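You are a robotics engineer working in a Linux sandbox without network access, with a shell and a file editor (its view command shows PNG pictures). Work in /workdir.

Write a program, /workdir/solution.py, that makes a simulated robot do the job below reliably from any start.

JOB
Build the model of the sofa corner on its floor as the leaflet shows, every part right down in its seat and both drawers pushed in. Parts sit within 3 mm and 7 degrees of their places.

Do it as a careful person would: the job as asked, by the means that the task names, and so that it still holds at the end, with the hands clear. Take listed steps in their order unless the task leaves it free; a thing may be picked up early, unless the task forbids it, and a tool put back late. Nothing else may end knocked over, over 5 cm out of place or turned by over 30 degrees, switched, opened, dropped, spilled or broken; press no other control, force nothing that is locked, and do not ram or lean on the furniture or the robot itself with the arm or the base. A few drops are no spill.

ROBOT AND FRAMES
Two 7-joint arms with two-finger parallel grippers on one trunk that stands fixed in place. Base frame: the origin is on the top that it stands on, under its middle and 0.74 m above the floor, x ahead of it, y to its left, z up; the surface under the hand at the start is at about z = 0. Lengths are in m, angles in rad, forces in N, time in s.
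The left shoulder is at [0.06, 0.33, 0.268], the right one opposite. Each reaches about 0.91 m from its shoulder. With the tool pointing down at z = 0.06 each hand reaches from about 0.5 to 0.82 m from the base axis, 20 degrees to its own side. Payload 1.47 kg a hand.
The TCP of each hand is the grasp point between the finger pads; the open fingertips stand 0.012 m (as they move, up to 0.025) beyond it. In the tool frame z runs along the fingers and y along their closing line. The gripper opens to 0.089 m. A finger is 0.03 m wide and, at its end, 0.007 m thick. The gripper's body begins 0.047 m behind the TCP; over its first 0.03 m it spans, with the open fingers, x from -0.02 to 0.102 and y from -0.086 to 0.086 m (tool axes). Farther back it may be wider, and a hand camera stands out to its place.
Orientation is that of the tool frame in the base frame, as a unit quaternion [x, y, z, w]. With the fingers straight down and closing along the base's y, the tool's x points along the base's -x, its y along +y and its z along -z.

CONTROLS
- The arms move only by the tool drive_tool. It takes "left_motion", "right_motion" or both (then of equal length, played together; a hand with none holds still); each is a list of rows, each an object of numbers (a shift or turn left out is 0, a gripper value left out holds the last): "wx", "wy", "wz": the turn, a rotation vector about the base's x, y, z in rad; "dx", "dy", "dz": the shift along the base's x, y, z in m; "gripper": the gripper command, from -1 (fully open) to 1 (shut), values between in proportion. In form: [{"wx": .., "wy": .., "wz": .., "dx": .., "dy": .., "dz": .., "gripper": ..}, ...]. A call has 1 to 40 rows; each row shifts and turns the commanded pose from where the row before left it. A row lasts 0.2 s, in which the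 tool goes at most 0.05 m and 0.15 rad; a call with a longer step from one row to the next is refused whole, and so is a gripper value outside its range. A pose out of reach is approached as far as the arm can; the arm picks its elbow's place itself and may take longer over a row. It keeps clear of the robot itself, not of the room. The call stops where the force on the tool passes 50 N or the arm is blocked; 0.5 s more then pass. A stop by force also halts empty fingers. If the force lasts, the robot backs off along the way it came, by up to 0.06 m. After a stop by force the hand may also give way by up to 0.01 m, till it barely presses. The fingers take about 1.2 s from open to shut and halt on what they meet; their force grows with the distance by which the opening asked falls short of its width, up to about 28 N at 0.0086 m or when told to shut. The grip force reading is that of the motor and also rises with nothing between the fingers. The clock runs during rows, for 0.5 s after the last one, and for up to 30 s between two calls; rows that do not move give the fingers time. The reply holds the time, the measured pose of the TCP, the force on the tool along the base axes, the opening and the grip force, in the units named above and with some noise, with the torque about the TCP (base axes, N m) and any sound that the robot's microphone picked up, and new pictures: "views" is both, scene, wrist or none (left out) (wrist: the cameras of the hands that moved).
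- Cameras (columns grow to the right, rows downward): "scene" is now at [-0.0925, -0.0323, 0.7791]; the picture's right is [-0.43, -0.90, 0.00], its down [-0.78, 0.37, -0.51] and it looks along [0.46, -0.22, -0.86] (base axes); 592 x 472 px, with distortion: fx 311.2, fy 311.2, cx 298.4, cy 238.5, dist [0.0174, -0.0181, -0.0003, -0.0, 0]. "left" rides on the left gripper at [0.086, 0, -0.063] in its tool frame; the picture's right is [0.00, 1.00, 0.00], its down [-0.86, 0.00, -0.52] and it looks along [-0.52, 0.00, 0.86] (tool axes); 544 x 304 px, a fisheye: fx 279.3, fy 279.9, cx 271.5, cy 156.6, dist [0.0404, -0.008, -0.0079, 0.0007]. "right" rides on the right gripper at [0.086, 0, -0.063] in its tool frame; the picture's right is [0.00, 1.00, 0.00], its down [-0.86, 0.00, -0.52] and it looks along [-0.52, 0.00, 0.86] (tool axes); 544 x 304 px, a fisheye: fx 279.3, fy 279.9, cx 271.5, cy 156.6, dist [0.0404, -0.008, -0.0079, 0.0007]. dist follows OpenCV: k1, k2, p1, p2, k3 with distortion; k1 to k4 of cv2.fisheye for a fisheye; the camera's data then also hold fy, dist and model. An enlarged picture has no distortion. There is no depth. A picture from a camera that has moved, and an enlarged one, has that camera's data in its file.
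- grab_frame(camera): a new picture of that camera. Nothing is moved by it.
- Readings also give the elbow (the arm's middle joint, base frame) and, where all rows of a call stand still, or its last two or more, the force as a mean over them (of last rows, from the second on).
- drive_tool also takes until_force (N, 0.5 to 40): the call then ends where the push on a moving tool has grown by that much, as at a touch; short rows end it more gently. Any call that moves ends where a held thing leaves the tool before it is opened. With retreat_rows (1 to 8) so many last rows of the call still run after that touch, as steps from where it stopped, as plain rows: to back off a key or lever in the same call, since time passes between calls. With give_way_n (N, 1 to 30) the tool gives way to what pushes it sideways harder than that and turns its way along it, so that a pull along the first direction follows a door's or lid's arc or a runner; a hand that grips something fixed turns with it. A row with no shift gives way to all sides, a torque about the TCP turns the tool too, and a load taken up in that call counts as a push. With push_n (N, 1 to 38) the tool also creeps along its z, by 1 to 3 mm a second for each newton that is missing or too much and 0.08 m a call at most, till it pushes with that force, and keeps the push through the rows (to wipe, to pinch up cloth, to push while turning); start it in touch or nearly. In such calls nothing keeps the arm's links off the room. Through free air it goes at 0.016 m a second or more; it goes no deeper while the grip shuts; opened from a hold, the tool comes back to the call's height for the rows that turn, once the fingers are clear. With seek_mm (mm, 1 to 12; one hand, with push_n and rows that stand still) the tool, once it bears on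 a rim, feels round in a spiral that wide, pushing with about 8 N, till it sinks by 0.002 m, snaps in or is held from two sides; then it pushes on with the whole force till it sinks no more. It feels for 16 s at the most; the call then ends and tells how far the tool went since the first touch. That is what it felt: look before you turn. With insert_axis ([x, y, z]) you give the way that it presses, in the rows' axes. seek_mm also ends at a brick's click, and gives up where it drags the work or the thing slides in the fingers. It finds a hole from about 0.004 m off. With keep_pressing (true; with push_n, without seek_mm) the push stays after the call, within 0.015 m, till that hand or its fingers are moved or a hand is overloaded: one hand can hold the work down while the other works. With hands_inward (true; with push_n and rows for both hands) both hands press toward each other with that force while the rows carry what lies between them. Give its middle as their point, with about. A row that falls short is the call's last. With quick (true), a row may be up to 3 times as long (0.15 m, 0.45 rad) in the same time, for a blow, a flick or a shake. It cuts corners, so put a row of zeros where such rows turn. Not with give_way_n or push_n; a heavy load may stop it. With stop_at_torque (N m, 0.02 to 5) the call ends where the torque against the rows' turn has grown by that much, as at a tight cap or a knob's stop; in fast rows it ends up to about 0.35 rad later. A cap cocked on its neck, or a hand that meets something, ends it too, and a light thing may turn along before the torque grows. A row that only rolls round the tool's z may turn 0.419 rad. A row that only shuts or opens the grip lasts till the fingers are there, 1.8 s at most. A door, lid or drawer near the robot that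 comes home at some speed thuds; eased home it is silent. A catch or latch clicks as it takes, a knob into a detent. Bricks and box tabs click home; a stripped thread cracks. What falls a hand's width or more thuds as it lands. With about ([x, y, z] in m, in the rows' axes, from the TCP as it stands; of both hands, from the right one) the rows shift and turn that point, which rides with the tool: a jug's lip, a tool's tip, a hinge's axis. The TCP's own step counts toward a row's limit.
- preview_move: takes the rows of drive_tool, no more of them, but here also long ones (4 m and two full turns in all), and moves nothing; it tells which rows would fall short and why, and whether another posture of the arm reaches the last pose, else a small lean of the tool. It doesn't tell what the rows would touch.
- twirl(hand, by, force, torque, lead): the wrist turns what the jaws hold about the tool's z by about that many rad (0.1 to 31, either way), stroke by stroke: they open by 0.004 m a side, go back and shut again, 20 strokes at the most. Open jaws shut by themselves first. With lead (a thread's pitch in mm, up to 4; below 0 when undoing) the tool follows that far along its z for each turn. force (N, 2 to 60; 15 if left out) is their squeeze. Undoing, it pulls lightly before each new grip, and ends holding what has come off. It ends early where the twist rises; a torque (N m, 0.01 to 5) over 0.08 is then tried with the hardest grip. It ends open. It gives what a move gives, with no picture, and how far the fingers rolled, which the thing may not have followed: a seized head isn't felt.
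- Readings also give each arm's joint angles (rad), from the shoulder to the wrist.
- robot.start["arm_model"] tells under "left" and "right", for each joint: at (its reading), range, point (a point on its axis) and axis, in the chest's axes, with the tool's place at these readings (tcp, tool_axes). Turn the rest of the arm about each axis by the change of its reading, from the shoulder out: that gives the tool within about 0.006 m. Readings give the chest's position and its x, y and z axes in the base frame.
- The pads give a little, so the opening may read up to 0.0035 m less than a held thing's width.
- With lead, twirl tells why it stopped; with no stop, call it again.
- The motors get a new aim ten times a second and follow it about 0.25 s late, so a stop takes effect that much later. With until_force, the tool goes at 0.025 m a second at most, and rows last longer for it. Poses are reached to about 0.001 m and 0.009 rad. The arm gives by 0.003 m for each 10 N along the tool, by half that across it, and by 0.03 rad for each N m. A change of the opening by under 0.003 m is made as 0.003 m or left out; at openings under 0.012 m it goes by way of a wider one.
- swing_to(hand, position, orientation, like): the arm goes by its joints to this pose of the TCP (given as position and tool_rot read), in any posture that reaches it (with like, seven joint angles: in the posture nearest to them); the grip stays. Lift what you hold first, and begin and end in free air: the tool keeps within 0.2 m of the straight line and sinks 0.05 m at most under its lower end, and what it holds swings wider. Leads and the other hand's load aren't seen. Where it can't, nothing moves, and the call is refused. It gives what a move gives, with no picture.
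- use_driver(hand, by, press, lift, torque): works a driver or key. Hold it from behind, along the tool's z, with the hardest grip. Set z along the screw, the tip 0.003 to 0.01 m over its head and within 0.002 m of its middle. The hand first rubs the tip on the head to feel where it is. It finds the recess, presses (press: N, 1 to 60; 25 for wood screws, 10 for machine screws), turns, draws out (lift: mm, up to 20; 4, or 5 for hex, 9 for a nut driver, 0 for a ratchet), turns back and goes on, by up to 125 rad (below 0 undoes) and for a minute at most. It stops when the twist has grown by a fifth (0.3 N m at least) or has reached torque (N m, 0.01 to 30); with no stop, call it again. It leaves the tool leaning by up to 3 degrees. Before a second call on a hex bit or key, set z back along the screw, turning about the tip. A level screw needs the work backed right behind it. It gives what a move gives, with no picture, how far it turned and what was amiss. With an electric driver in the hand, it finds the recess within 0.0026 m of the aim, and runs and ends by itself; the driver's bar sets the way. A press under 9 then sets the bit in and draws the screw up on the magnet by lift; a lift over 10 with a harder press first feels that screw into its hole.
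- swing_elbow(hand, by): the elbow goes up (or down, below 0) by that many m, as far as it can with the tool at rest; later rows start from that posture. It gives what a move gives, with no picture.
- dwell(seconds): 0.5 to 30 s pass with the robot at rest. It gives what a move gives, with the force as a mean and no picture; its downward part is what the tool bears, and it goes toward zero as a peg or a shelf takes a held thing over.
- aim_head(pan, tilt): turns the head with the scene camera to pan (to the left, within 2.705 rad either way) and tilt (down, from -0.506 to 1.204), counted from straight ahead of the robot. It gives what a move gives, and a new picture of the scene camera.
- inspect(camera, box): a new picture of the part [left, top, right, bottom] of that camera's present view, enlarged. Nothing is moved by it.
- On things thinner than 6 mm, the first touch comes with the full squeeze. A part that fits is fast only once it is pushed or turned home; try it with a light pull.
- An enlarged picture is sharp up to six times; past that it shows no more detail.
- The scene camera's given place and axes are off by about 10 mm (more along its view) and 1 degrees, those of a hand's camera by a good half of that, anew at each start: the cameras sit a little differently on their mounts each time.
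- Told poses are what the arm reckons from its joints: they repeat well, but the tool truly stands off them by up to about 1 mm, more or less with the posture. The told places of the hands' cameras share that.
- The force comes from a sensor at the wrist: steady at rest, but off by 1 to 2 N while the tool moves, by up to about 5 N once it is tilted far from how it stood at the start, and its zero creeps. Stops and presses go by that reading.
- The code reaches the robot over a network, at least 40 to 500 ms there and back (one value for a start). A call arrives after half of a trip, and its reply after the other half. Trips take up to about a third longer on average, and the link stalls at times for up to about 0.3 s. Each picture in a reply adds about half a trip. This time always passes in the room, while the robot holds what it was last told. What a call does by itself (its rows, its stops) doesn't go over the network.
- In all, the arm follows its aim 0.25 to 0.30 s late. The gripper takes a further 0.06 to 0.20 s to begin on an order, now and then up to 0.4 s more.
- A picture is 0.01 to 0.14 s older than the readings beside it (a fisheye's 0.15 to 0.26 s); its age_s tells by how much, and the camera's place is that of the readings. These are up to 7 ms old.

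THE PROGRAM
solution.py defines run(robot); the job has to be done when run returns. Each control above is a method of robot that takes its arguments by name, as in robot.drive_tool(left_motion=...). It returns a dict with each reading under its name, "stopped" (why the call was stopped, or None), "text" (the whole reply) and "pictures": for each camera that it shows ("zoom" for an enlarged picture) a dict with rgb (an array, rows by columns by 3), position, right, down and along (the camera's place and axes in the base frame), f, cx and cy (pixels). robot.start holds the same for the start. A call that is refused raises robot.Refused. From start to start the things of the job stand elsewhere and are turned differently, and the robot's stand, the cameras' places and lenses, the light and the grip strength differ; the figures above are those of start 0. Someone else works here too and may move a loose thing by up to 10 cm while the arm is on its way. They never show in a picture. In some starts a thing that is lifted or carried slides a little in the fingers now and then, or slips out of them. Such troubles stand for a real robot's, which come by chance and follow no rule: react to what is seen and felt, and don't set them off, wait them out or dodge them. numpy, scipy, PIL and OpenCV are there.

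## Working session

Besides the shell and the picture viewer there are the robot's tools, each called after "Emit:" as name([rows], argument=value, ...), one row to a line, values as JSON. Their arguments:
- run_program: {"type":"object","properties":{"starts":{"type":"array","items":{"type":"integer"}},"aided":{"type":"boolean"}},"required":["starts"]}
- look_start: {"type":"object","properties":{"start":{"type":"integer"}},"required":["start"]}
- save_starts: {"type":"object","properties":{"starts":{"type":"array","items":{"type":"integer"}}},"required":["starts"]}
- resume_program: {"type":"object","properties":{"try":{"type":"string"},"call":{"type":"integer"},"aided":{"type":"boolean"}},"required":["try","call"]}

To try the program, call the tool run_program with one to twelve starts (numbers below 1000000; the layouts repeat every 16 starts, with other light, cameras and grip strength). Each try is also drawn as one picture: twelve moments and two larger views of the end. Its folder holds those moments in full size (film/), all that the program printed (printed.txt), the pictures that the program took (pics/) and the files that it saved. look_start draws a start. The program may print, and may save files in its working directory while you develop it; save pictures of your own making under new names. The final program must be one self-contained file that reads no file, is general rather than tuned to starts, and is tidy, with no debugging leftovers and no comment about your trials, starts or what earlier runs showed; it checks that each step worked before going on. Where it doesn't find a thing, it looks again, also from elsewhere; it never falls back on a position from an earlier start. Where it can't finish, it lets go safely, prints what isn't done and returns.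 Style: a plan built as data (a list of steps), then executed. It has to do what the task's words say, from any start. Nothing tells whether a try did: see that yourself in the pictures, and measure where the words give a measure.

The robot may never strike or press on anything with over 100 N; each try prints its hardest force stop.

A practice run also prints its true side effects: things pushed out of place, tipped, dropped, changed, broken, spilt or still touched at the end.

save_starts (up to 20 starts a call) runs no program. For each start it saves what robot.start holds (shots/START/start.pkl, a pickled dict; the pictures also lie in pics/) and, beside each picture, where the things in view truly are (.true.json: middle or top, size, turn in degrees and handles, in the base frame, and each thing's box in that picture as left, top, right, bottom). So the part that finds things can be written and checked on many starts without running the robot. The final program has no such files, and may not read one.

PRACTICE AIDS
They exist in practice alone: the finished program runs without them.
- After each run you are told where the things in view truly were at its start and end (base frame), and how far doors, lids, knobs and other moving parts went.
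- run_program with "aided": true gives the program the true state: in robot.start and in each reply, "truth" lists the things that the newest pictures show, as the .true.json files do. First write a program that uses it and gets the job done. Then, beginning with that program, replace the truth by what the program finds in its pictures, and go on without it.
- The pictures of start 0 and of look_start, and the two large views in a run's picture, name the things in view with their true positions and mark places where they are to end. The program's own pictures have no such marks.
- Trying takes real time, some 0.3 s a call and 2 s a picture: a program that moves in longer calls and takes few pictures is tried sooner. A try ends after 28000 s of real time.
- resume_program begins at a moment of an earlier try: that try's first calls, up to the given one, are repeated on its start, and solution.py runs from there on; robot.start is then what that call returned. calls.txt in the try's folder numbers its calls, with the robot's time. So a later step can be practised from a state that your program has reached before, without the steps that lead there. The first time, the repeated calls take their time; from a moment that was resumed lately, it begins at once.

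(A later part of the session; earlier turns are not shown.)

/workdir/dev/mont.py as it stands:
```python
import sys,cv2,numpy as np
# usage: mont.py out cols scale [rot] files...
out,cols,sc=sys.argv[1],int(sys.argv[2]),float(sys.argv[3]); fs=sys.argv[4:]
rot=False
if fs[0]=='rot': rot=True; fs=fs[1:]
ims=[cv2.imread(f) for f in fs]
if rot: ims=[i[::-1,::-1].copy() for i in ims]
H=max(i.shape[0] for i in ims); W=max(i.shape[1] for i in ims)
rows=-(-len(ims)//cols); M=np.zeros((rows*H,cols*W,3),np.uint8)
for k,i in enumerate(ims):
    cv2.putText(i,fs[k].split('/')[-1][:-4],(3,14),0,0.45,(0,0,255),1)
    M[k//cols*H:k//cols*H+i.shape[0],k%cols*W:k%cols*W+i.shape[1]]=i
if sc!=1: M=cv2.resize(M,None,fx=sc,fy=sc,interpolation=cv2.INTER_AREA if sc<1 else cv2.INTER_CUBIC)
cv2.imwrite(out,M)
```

```bash
cd /workdir && cat > dev/w1.py <<'E'
import sys,glob,re
for run in sys.argv[1:]:
  for f in sorted(glob.glob(f'/workdir/runs/{run}*/log.txt')):
    on=False; out=[]
    for l in open(f):
        if l.startswith('seat '):
            on='drawer' in l
            if on: out.append('\n  '+f.split('/')[-2][4:]+' '+' '.join(l.split('] ')[1].split()[:2])+' h'+l.split(' h')[1].split(' so')[0].replace(' ','')+':')
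        if on and l.startswith('insert'):
            w=l.split(); F=[float(x) for x in l.rsplit('[',1)[1].rstrip(']\n').split()]; out.append(f'{w[3]}{"" if w[1]=="True" else "n"}({F[0]:.1f})')
        if on and l.startswith('held'): out.append('m'+l.split('] ')[1].split()[0]) if not out[-1].endswith(')') else None
        if on and l.startswith('after'): v=[float(x) for x in l.split('[')[1].split(']')[0].split()]; out.append(f'after y{v[1]:.1f} m{l.split("] ")[1].split()[0]}')
    print(' '.join(out),end='')
print()
E
python dev/w1.py 040; ls runs/040_start37/*_drawer.jpg | head -5;  ls runs/040_start40/*seat_drawer.jpg | head -5
```

```text
  start31 w12 t-0/-0 h[0,-30,3]: m0.77 31.12(-0.3) -2.42(-1.2) after y1.2 m0.76 
  start31 w12 t-0/-0 h[0,-30,3]: m0.45 34.49(-0.4) 33.73(-0.5) 32.50(-0.3) 33.32(-0.6) 34.29(-0.6) 33.61(-1.0) 
  start31 w12 t-0/-0 h[0,-30,3]: m0.86 -2.61n(-2.5) after y1.1 m0.94
  start32 w12 t-0/-0 h[0,-30,3]: m0.90 -1.52(-1.3) after y1.6 m0.87 m0.97 
  start32 w12 t-0/-0 h[0,-30,3]: m0.86 -2.45(-1.5) after y0.0 m0.00
  start33 w12 t-0/-0 h[0,-30,3]: m0.99 32.04(-0.2) -0.85(-1.0) after y1.3 m0.89 
  start33 w12 t-0/-0 h[0,-30,3]: m0.97 33.27(-0.5) -1.32(-1.5) after y1.2 m0.87
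  start34 w12 t-0/-0 h[0,-30,3]: m0.94 -1.62(-1.3) after y1.6 m0.86 
  start34 w12 t-0/-0 h[0,-30,3]: m0.75 31.89(-0.8) 33.07(-0.4) 33.49(-0.3) -2.49(-1.3) after y0.6 m0.95
  start35 w12 t-0/-0 h[0,-30,3]: m0.93 32.99(-0.3) -0.77(-0.9) after y1.4 m0.91 
  start35 w12 t-0/-0 h[0,-30,3]: m0.85 -1.24(-0.9) after y1.3 m0.87
  start36 w12 t-0/-0 h[0,-30,3]: m0.86 -1.55(-0.3) after y1.4 m0.95 
  start36 w12 t-0/-0 h[0,-30,3]: m0.80 25.02(0.3) -2.65n(-1.1) after y1.3 m0.88
  start37 w12 t-0/-0 h[0,-30,3]: m0.77 32.85(1.2) 32.77(2.4) 17.51(1.9) 12.15(2.0) 9.66(1.8) 4.42(1.9) 
  start37 w12 t-0/-0 h[0,-30,3]: m0.75 32.46(1.9) -2.83n(0.4) after y0.7 m0.90 m0.97 
  start37 w12 t-0/-0 h[0,-30,3]: m0.95 -1.13(1.4) after y1.7 m0.00
  start38 w12 t-0/-0 h[0,-30,3]: m0.96 26.30(-0.7) 28.28(-1.0) 9.49(-1.6) 
  start38 w12 t-0/-0 h[0,-30,3]: m0.96 m0.99 
  start38 w12 t-0/-0 h[0,-34,5]: 
  start38 w12 t-0/-0 h[0,-30,3]: m0.90 -2.44(-1.0) after y1.1 m0.94
  start39 w12 t-0/-0 h[0,-30,3]: m0.80 36.60(0.7) 36.66(0.1) 18.26(-0.6) 
  start39 w12 t-0/-0 h[0,-30,3]: m0.97 m0.98 m0.99
  start40 w12 t-0/-0 h[0,-30,3]: m0.48 33.15(0.2) 33.69(0.7) 32.95(0.5) 20.33(0.2)
  start41 w12 t-0/-0 h[0,-30,3]: m0.96 -0.70(-0.2) after y1.5 m0.96 
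  start41 w12 t-0/-0 h[0,-30,3]: 
  start41 w12 t-0/-0 h[0,-30,3]: m0.87 -2.51n(-0.7) after y1.3 m0.93
  start42 w12 t-0/-0 h[0,-30,3]: m0.93 -1.32(-0.6) after y1.8 m0.89 
  start42 w12 t-0/-0 h[0,-30,3]: m0.75 31.82(0.1) 32.53(0.0) 33.55(-0.2) -2.71n(-1.8) after y0.7 m0.86
runs/040_start37/s098_look_drawer.jpg
runs/040_start37/s099_grip_drawer.jpg
runs/040_start37/s100_seat_drawer.jpg
runs/040_start37/s101_seat_drawer.jpg
runs/040_start37/s102_seat_drawer.jpg
runs/040_start40/s080_seat_drawer.jpg
runs/040_start40/s081_seat_drawer.jpg
runs/040_start40/s082_seat_drawer.jpg
runs/040_start40/s083_seat_drawer.jpg
runs/040_start40/s084_seat_drawer.jpg
```

```bash
cd /workdir && rm -f pics/m.png && python dev/mont.py pics/m.png 3 0.75 runs/040_start37/s099_grip_drawer.jpg runs/040_start37/s100_seat_drawer.jpg runs/040_start37/s103_seat_drawer.jpg $(ls runs/040_start38/*grip_drawer.jpg | head -1) $(ls runs/040_start38/*seat_drawer.jpg | sed -n '1p;4p') $(ls runs/040_start40/*grip_drawer.jpg | head -1) $(ls runs/040_start40/*seat_drawer.jpg | sed -n '1p;5p')
```

```text
(no output)
```

View /workdir/pics/m.png

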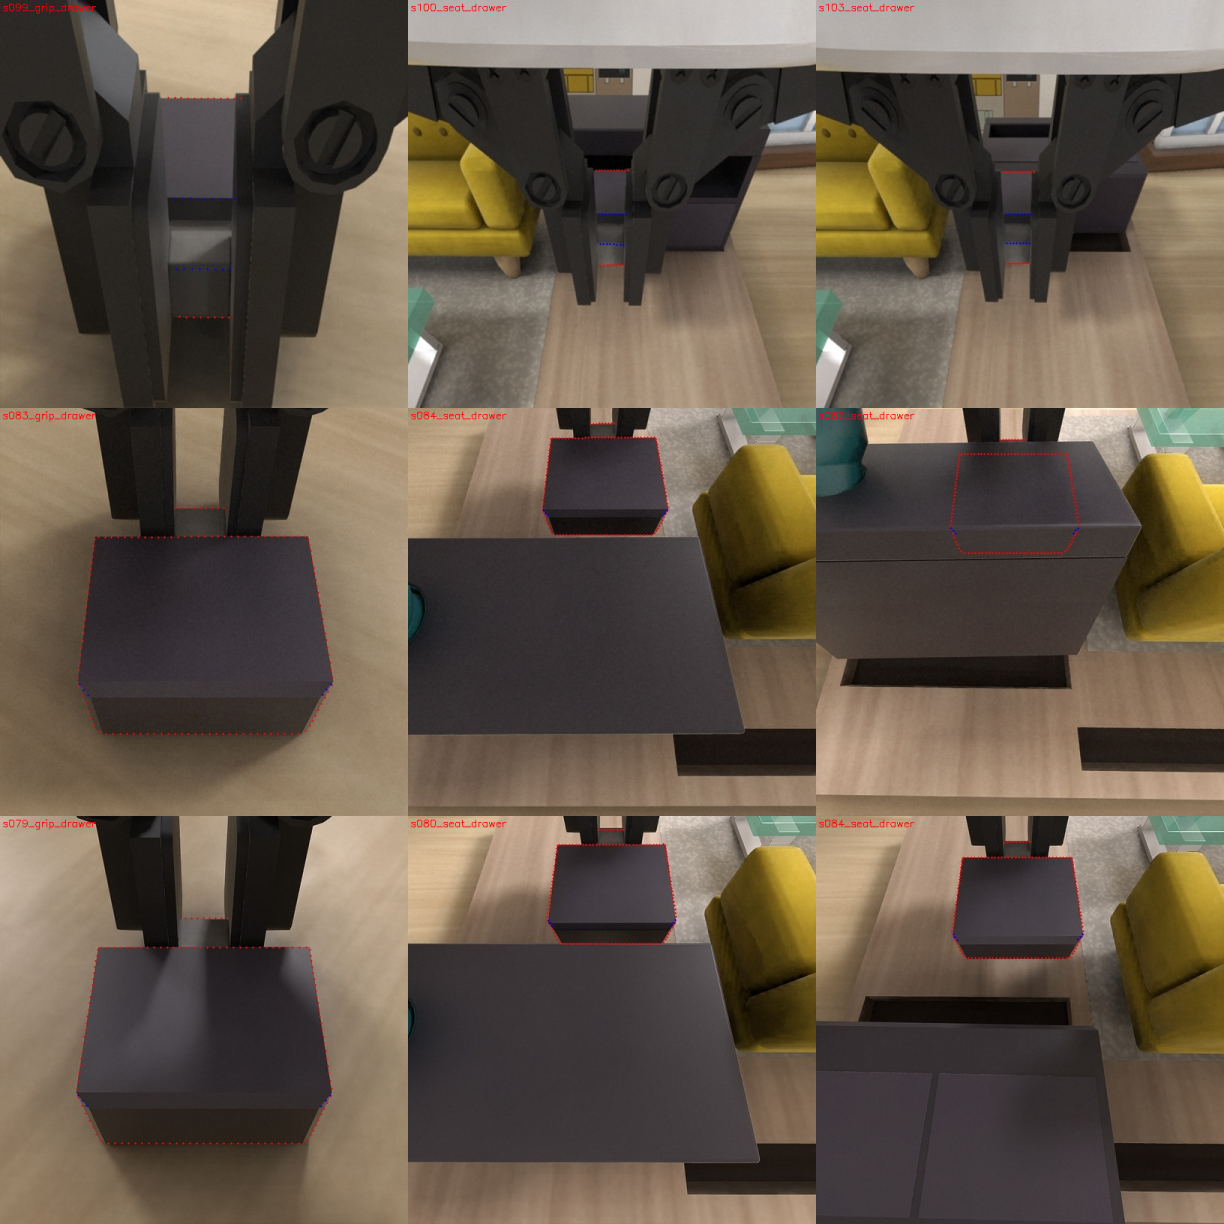

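```bash
cd /workdir && wc -l src/*.py && cat src/j_work.py
```

```text
   181 src/a_geometry.py
   177 src/b_space.py
   181 src/c_view.py
   155 src/d_parts.py
   208 src/e_robot.py
    80 src/f_sight.py
   231 src/fa_spot.py
   190 src/g_moves.py
   213 src/h_survey.py
   392 src/i_grasp.py
   280 src/j_work.py
   197 src/k_plan.py
  2485 total


# ---------------------------------------------------------------------------
# Picking up, carrying and seating
# ---------------------------------------------------------------------------

LIGHT, TOUCH, FIRM = 3.0, 5.0, 12.0     # N: the sideboard rocks under a light push, the sofa and the lamp under more than a touch
CREEP = 1.2 * MM        # a row's length where a touch is expected
LOW_HOVER = 7 * MM      # how far before the mouth of the seat the last picture is taken
SEATED = 1.5 * MM       # how far short of the end of its way a part may stop
ENTERED = 2.5 * MM      # from this depth on a round part stands in its seat
SAG = 20 * MM           # how far a part may have slid in the fingers unseen
PECKS = np.array([(0, 0), (0, 0), (1.3, 0), (-1.3, 0), (0, 1.1), (0, -1.1)]) * MM


def fit_held(view, kind, hold, slack, cover, start=(0,) * 6, steps=None):
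    """Fit a held part's shifts along the pads, across them and down, and its turns about these; returns the hold and the fit."""
    down = unit(-view.tool[2, :3] * (1, 0, 1))
    axes = frame(turn=np.c_[np.cross((0, 1, 0), down), (0, 1, 0), down]) @ frame((0, 0, 0.015))

    def pose(x):
        return axes @ twist(x) @ inv(axes) @ inv(hold)

    search = None if steps is None else (steps, steps.max(0) @ np.repeat((1, 2 * kind.shape.radius), 3) + 2 * MM, 0.6 * MM)
    found = fit([view], kind.shape, lambda v, x: inv(v.T) @ v.tool @ pose(x), start, np.array(slack) * MM, cover, search, (0.7, 0.4, 0.3))
    return inv(pose(found.x)), found


def refit_held(view, kind, hold, cover):
    """The hold as a picture shows it: as it was, slid down, or also tipped in the fingers; and the fit.

    One picture tells these only roughly, so a change has to be many times its standard error.
    """
    best = fit_held(view, kind, hold, (0.3, 0.4, 0.3, 4, 6, 8), cover)
    notes = [best[1].match]
    for tips, (give, tip), freedom, times in (((0,), (0.4, 6), 2, 4), ((-0.14, 0, 0.14), (0.6, 70), 4, 6)):
        if best[1].match > 0.88:
            break
        steps = grid((0, 1), (0, 1), (4 * MM, 1 * MM), (0, 1), (tip * MM, 0.02), (0, 1))
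        moved = max((fit_held(view, kind, hold, (give, 0.4, 5, 5, tip, 8), cover, (0, 0, sag * MM, 0, turn, 0), steps)
                     for sag in (1, 9, 17) for turn in tips), key=lambda pair: pair[1].evidence)
        if moved[1].match > best[1].match + 0.12 and abs(moved[1].x[freedom]) > times * moved[1].spread[freedom]:
            best = moved
        notes += [moved[1].x[[2, 4]] * 1e3, moved[1].match]
    say("held", kind.name, best[1].x * 1e3, *notes)
    return best


def holding(carry):
    return abs(carry.arm.gap - carry.width + 1.5 * MM) < 3.5 * MM


def check_hold(carry):
    """Note where the carried part is now; raises Lost if it has left the fingers."""
    carry.thing.pose = carry.arm.tool @ inv(carry.hold)
    if not holding(carry) or "left the tool" in (carry.arm.rig.reading["stopped"] or ""):
        say("slip", carry.arm.gap * 1e3, carry.arm.rig.reading["stopped"], carry.thing.middle * 1e3)
        raise Lost(carry.thing, "slipped out of the fingers")


class Blocked(Trouble):
    """A carry can't be done in the way planned."""

    def __init__(self, carry, what, blame):
        super().__init__(f"the {carry.arm.name} hand can't {what} the {carry.thing.kind.name} that way", blame)


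class Worker:
    """Does the handling of one part at a time."""

    def __init__(self, room, mover):
        self.room, self.mover = room, mover
        self.carry = None       # the carry under way, from shutting the fingers to opening them

    def free_hand(self):
        """Put back what a hand still holds after a mishap."""
        carry, self.carry = self.carry, None
        if carry and holding(carry):
            check_hold(carry)
            self.put_back(carry)

    def look_at(self, arm, thing):
        """Set the pose of a loose thing right from a picture close by; False if the picture doesn't bear it out."""
        view = arm.picture(thing.middle, thing.kind.shape.radius + 0.035)
        found, result = refit(thing, [view], self.room.cover([thing]), 8 * MM, 10 * DEG)
        say("look", thing.kind.name, (found.middle - thing.middle) * 1e3, yaw_of(found.pose @ inv(thing.pose)) / DEG, result.match, result.seen)
        show("look", view, [found])
        if result.match < SURE - 0.1 * min(self.room.times_lost(found), 2):
            return False
        thing.pose = found.pose
        return True

    def approach(self, carry):
        try:
            arrived = self.mover.visit(carry.arm, raised(carry.grasp, carry.look), carry.opening)
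        except Trouble as trouble:
            print(f"On the way to the {carry.thing.kind.name}: {trouble}.")
            arrived = False
        if not arrived:
            raise Blocked(carry, "reach", carry.stances[:1])

    def pick(self, carry):
        """Take hold of the part from above it; its hold in the carry is then the measured one."""
        arm, thing, planned = carry.arm, carry.thing, carry.grasp
        if not self.look_at(arm, thing):
            raise Lost(thing, "is not where it was seen", carry.stances[:1])
        gaps = carry.width, carry.opening
        for other in self.room.things:
            if other.kind.grips and other is not thing and not other.seated and hand_room(carry.grasp[None], gaps, other.blocks)[0] < 6 * MM:
                self.look_at(arm, other)
        change = step_between(planned, carry.grasp)
        if norm(change[:3]) > 0.012 or norm(change[3:]) > 0.25 or hand_room(carry.grasp[None], gaps, self.room.blocks([thing]))[0] < 1 * MM:
            raise Trouble(f"the {thing.kind.name} needs another grasp")
        if not arm.can_follow([raised(carry.grasp, carry.look - 0.012), carry.grasp]):
            raise Blocked(carry, "reach", carry.stances[:1])
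        arm.drive(raised(carry.grasp, carry.look - 0.012), rest=0)
        if arm.drive(carry.grasp, pace=0.005, until_force=TOUCH) and norm(step_between(carry.grasp, arm.tool)[:3]) > 1.5 * MM:
            say("stopped", step_between(carry.grasp, arm.tool) * 1e3, arm.force, arm.read("ft_torque"))
            arm.drive(raised(carry.grasp, carry.look))
            raise Lost(thing, "could not be reached without a touch", carry.stances[:1])
        thing.pose, carry.spin = thing.pose @ carry.spin, np.eye(4)
        self.grip(carry)

    def shove(self, carry):
        """Bear on the part's top or on the ground behind it with the shut fingers, and move them along."""
        arm, start, end = carry.arm, carry.grasp, carry.landing @ carry.hold
        if not arm.can_follow([start, end]):
            raise Blocked(carry, "reach", carry.stances[:1])
        arm.drive(raised(start, 0.01), pace=0.02, rest=0, until_force=TOUCH)
        if arm.drive(raised(start, -0.01), pace=2 * MM, rest=0, until_force=3.0):
            arm.drive(shifted(arm.aim, end[:3, 3] - start[:3, 3]), pace=3 * MM, push_n=5)
            carry.thing.pose = carry.landing
        arm.drive(raised(arm.aim, carry.look), pace=0.015)

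    def grip(self, carry):
        """Shut the fingers, which square and centre the part, and measure where along the pads it sits."""
        arm, thing = carry.arm, carry.thing
        arm.set_gap(0.0)
        view = arm.picture(thing.middle, thing.kind.shape.radius + 0.008)
        off = step_between(np.eye(4), inv(thing.pose @ carry.hold) @ view.tool)
        expected = carry.hold @ twist(off * (1, 0, 1, 0, 1, 0) - (0, np.median(arm.centres), 0, 0, 0, 0))
        steps = grid((2.5 * MM, 0.5 * MM), (0.5 * MM, 0.5 * MM), *[(0, 1)] * 4)
        hold, result = fit_held(view, thing.kind, expected, (1.5, 0.4, 0.3, 3, 4, 6), self.room.cover([thing]), steps=steps)
        say("grip", arm.gap * 1e3, carry.width * 1e3, result.x * 1e3, np.median(arm.centres) * 1e3, result.match, result.seen)
        show("grip", view, [Thing(thing.kind, view.tool @ inv(hold))])
        if not holding(carry) or (result.seen >= 0.15 and result.match < 0.45):
            self.let_go(arm, min(max(carry.opening, arm.gap + 8 * MM), OPEN), carry.look * UP)
            raise Lost(thing, "could not be gripped", carry.stances[:1])
        if result.match > 0.85 and result.spread[1] < 0.2 * MM:
            arm.centres.append(np.median(arm.centres) + result.x[1])
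        carry.hold = hold if result.seen >= 0.15 else expected
        thing.pose = carry.origin = view.tool @ inv(carry.hold)
        self.carry = carry

    def let_go(self, arm, gap, away):
        arm.set_gap(gap)
        self.carry = None
        arm.drive(shifted(arm.aim, away), pace=0.015)

    def transport(self, carry, pose):
        """Carry the part to a pose; False if there is no way."""
        try:
            arrived = self.mover.go(carry.arm, pose @ carry.hold, carry.width, (carry.thing, inv(carry.hold)))
        except Trouble as trouble:
            print(f"On the way with the {carry.thing.kind.name}: {trouble}.")
            arrived = False
        check_hold(carry)
        return arrived

    def bring(self, carry):
        """Carry the part to just before its landing."""
        stances = carry.stances
        if not carry.lined_up and not self.transport(carry, shifted(carry.landing, carry.standoff)):
            raise Blocked(carry, "carry", stances)

    def put_back(self, carry):
        """Stand the part where it was taken from or, if there is no way there, on what is under it."""
        if norm(carry.thing.pose[:3, 3] - carry.origin[:3, 3]) < 3 * MM or self.transport(carry, raised(carry.origin, SAG + 5 * MM)):
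            self.set_down(carry, carry.origin, carry.opening)
        else:
            self.set_down(carry, raised(carry.thing.pose, -carry.thing.corners[:, 2].min()), carry.opening)
            raise Lost(carry.thing, "had to be left on the way")

    def set_down(self, carry, pose, release):
        """Lower the carried part from above a pose till it touches, and let go."""
        arm, thing = carry.arm, carry.thing
        view = arm.picture(thing.middle, thing.kind.shape.radius + 0.03)
        carry.hold, result = refit_held(view, thing.kind, carry.hold, ())
        goal, leeway = pose @ carry.hold, 4 * MM if result.match > FAIR else SAG
        if arm.aim[2, 3] < goal[2, 3] + leeway or not arm.drive(raised(goal, leeway), pace=0.005, until_force=TOUCH):
            arm.drive(raised(goal, -leeway), pace=CREEP, rest=0, until_force=LIGHT)
        check_hold(carry)
        say("set down", step_between(goal, arm.tool) * 1e3)
        thing.pose = pose
        self.let_go(arm, release, 0.04 * UP)
        if result.match < SURE or abs(result.x[4]) > 0.04:
            raise Lost(thing, "may have toppled")

    def sight(self, view, thing, carrier):
        """The carrier's pose as this view shows it, where the camera's own errors are those for the part."""
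        floor = self.room.floor
        seen, result = fit_freely(view, LANDMARKS, floor.pose, np.array([1.5, 1.5, 0.7, 2, 2, 4]) * MM, (1.2, 0.7, 0.4, 0.3), self.room.cover([floor]))
        error = seen @ inv(floor.pose)
        say("floor", result.x * 1e3, result.spread[:3] * 1e3, result.match, result.seen)
        if carrier is not floor:
            cover = [(shape, error @ pose) for shape, pose in self.room.cover([carrier, thing])] + [(thing.kind.shape, thing.pose)]
            slack = np.array([1.5, 1.5, 0.4, 2, 2, 1e-3 if carrier.kind.turns == ROUND else 10]) * MM
            seen, result = fit_freely(view, carrier.kind.shape, error @ carrier.pose, slack, (1.2, 0.7, 0.4, 0.3), cover)
            say("carrier", result.x * 1e3, result.spread[:3] * 1e3, result.match, result.seen)
            if result.seen > 0.1 and result.match < 0.55:
                raise Disturbed(f"the {carrier.kind.name} doesn't look as it did")
        return seen

    def sight_seat(self, carry, carrier):
        """The tool frame at which the held part is in its seat, from a picture of both."""
        arm, thing = carry.arm, carry.thing
        check_hold(carry)
        view = arm.picture(carry.landing[:3, 3], 0.11)
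        carry.hold, result = refit_held(view, thing.kind, carry.hold, self.room.cover([thing]))
        thing.pose = view.tool @ inv(carry.hold)
        show("seat", view, [thing])
        if result.seen > 0.1 and result.match < FAIR:
            raise Trouble(f"the {thing.kind.name} has shifted in the fingers", carry.stances[1:])
        return self.sight(view, thing, carrier) @ inv(carrier.pose) @ carry.landing @ carry.hold

    def insert(self, carry, carrier, entry):
        """Move the carried part home in its seat, trying a little to each side if need be; False if it doesn't go in.

        A round part sinks home by itself once it has entered. It tips in the fingers when dragged, so only flat ones feel for the seat.
        """
        arm, way, depth = carry.arm, unit(entry), norm(entry)
        goal = self.sight_seat(carry, carrier)
        if norm(carry.standoff) > depth + LOW_HOVER + 6 * MM:
            arm.drive(shifted(goal, carry.standoff + 3 * MM * way), rest=0)
            arm.drive(shifted(goal, -entry - LOW_HOVER * way), pace=0.005, rest=2, until_force=TOUCH)
            goal = self.sight_seat(carry, carrier)
        is_round, firm, sideways = carry.thing.kind.turns == ROUND, carrier.kind is FLOOR, unit(np.cross(goal[:3, 1], way))
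        force = LIGHT if entry[2] == 0 else TOUCH if not firm else FIRM if is_round else (TOUCH + FIRM) / 2
        for count, aside in enumerate(PECKS):
            aim = shifted(goal, aside @ [sideways, np.cross(way, sideways)])
            arm.drive(shifted(aim, -entry - 6 * MM * way), shifted(aim, -entry - 2.5 * MM * way), rest=1)
            check_hold(carry)
            stopped = arm.drive(shifted(aim, (1.5 if firm else 3) * MM * way), pace=CREEP, rest=0, until_force=force)
            check_hold(carry)
            short = (goal[:3, 3] - arm.tool[:3, 3]) @ way
            say("insert", bool(stopped), "short", short * 1e3, "off", step_between(goal, arm.tool) * 1e3, arm.force)
            if count and firm and not is_round and short > SEATED:
                arm.play([{}] * 2, push_n=10, seek_mm=3, insert_axis=way.tolist())
                check_hold(carry)
                short = (goal[:3, 3] - arm.tool[:3, 3]) @ way
                say("seek", step_between(goal, arm.tool) * 1e3, arm.rig.reading["stopped"])
            if short < (depth - ENTERED if is_round else SEATED):
                return True
            arm.drive(shifted(arm.aim, -(max(depth - short, 0) + LOW_HOVER) * way), pace=0.004, rest=2)
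            goal = self.sight_seat(carry, carrier)
        return False

    def seat(self, carry, carrier, entry):
        """Put the carried part home and let go; its pose is then the one that a last picture shows."""
        arm, thing = carry.arm, carry.thing
        try:
            if not self.insert(carry, carrier, entry):
                thing.doubt = True
                raise Disturbed(f"the {thing.kind.name} doesn't go into its seat", carry.stances[1:])
        except Trouble:
            arm.drive(raised(shifted(carry.landing, carry.standoff), 5 * MM) @ carry.hold, pace=0.01)
            raise
        thing.pose = carry.landing
        self.let_go(arm, carry.release, -0.012 * unit(entry))
        arm.drive(raised(arm.aim, 0.04), rest=2)
        view = arm.picture(thing.middle, max(thing.kind.shape.radius + 0.03, 0.09))
        error = self.sight(view, thing, self.room.floor) @ inv(self.room.floor.pose)
        cover = [(shape, error @ pose) for shape, pose in self.room.cover([thing])]
        slack = np.array([2, 2, 1, 20, 20, 1e-3 if thing.kind.turns == ROUND else 20]) * MM
        pose, result = fit_freely(view, thing.kind.seated_shape, error @ carry.landing, slack, (1.5, 1, 0.6, 0.4), cover)
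        say("after", result.x * 1e3, result.match, result.seen)
        show("after", view, [Thing(thing.kind, pose)])
        if result.match < SURE or result.seen < 0.1 or norm(result.x[:3]) > 2 * MM:
            raise Lost(thing, "is not clearly seen in its seat")
        thing.pose = inv(error) @ pose
```

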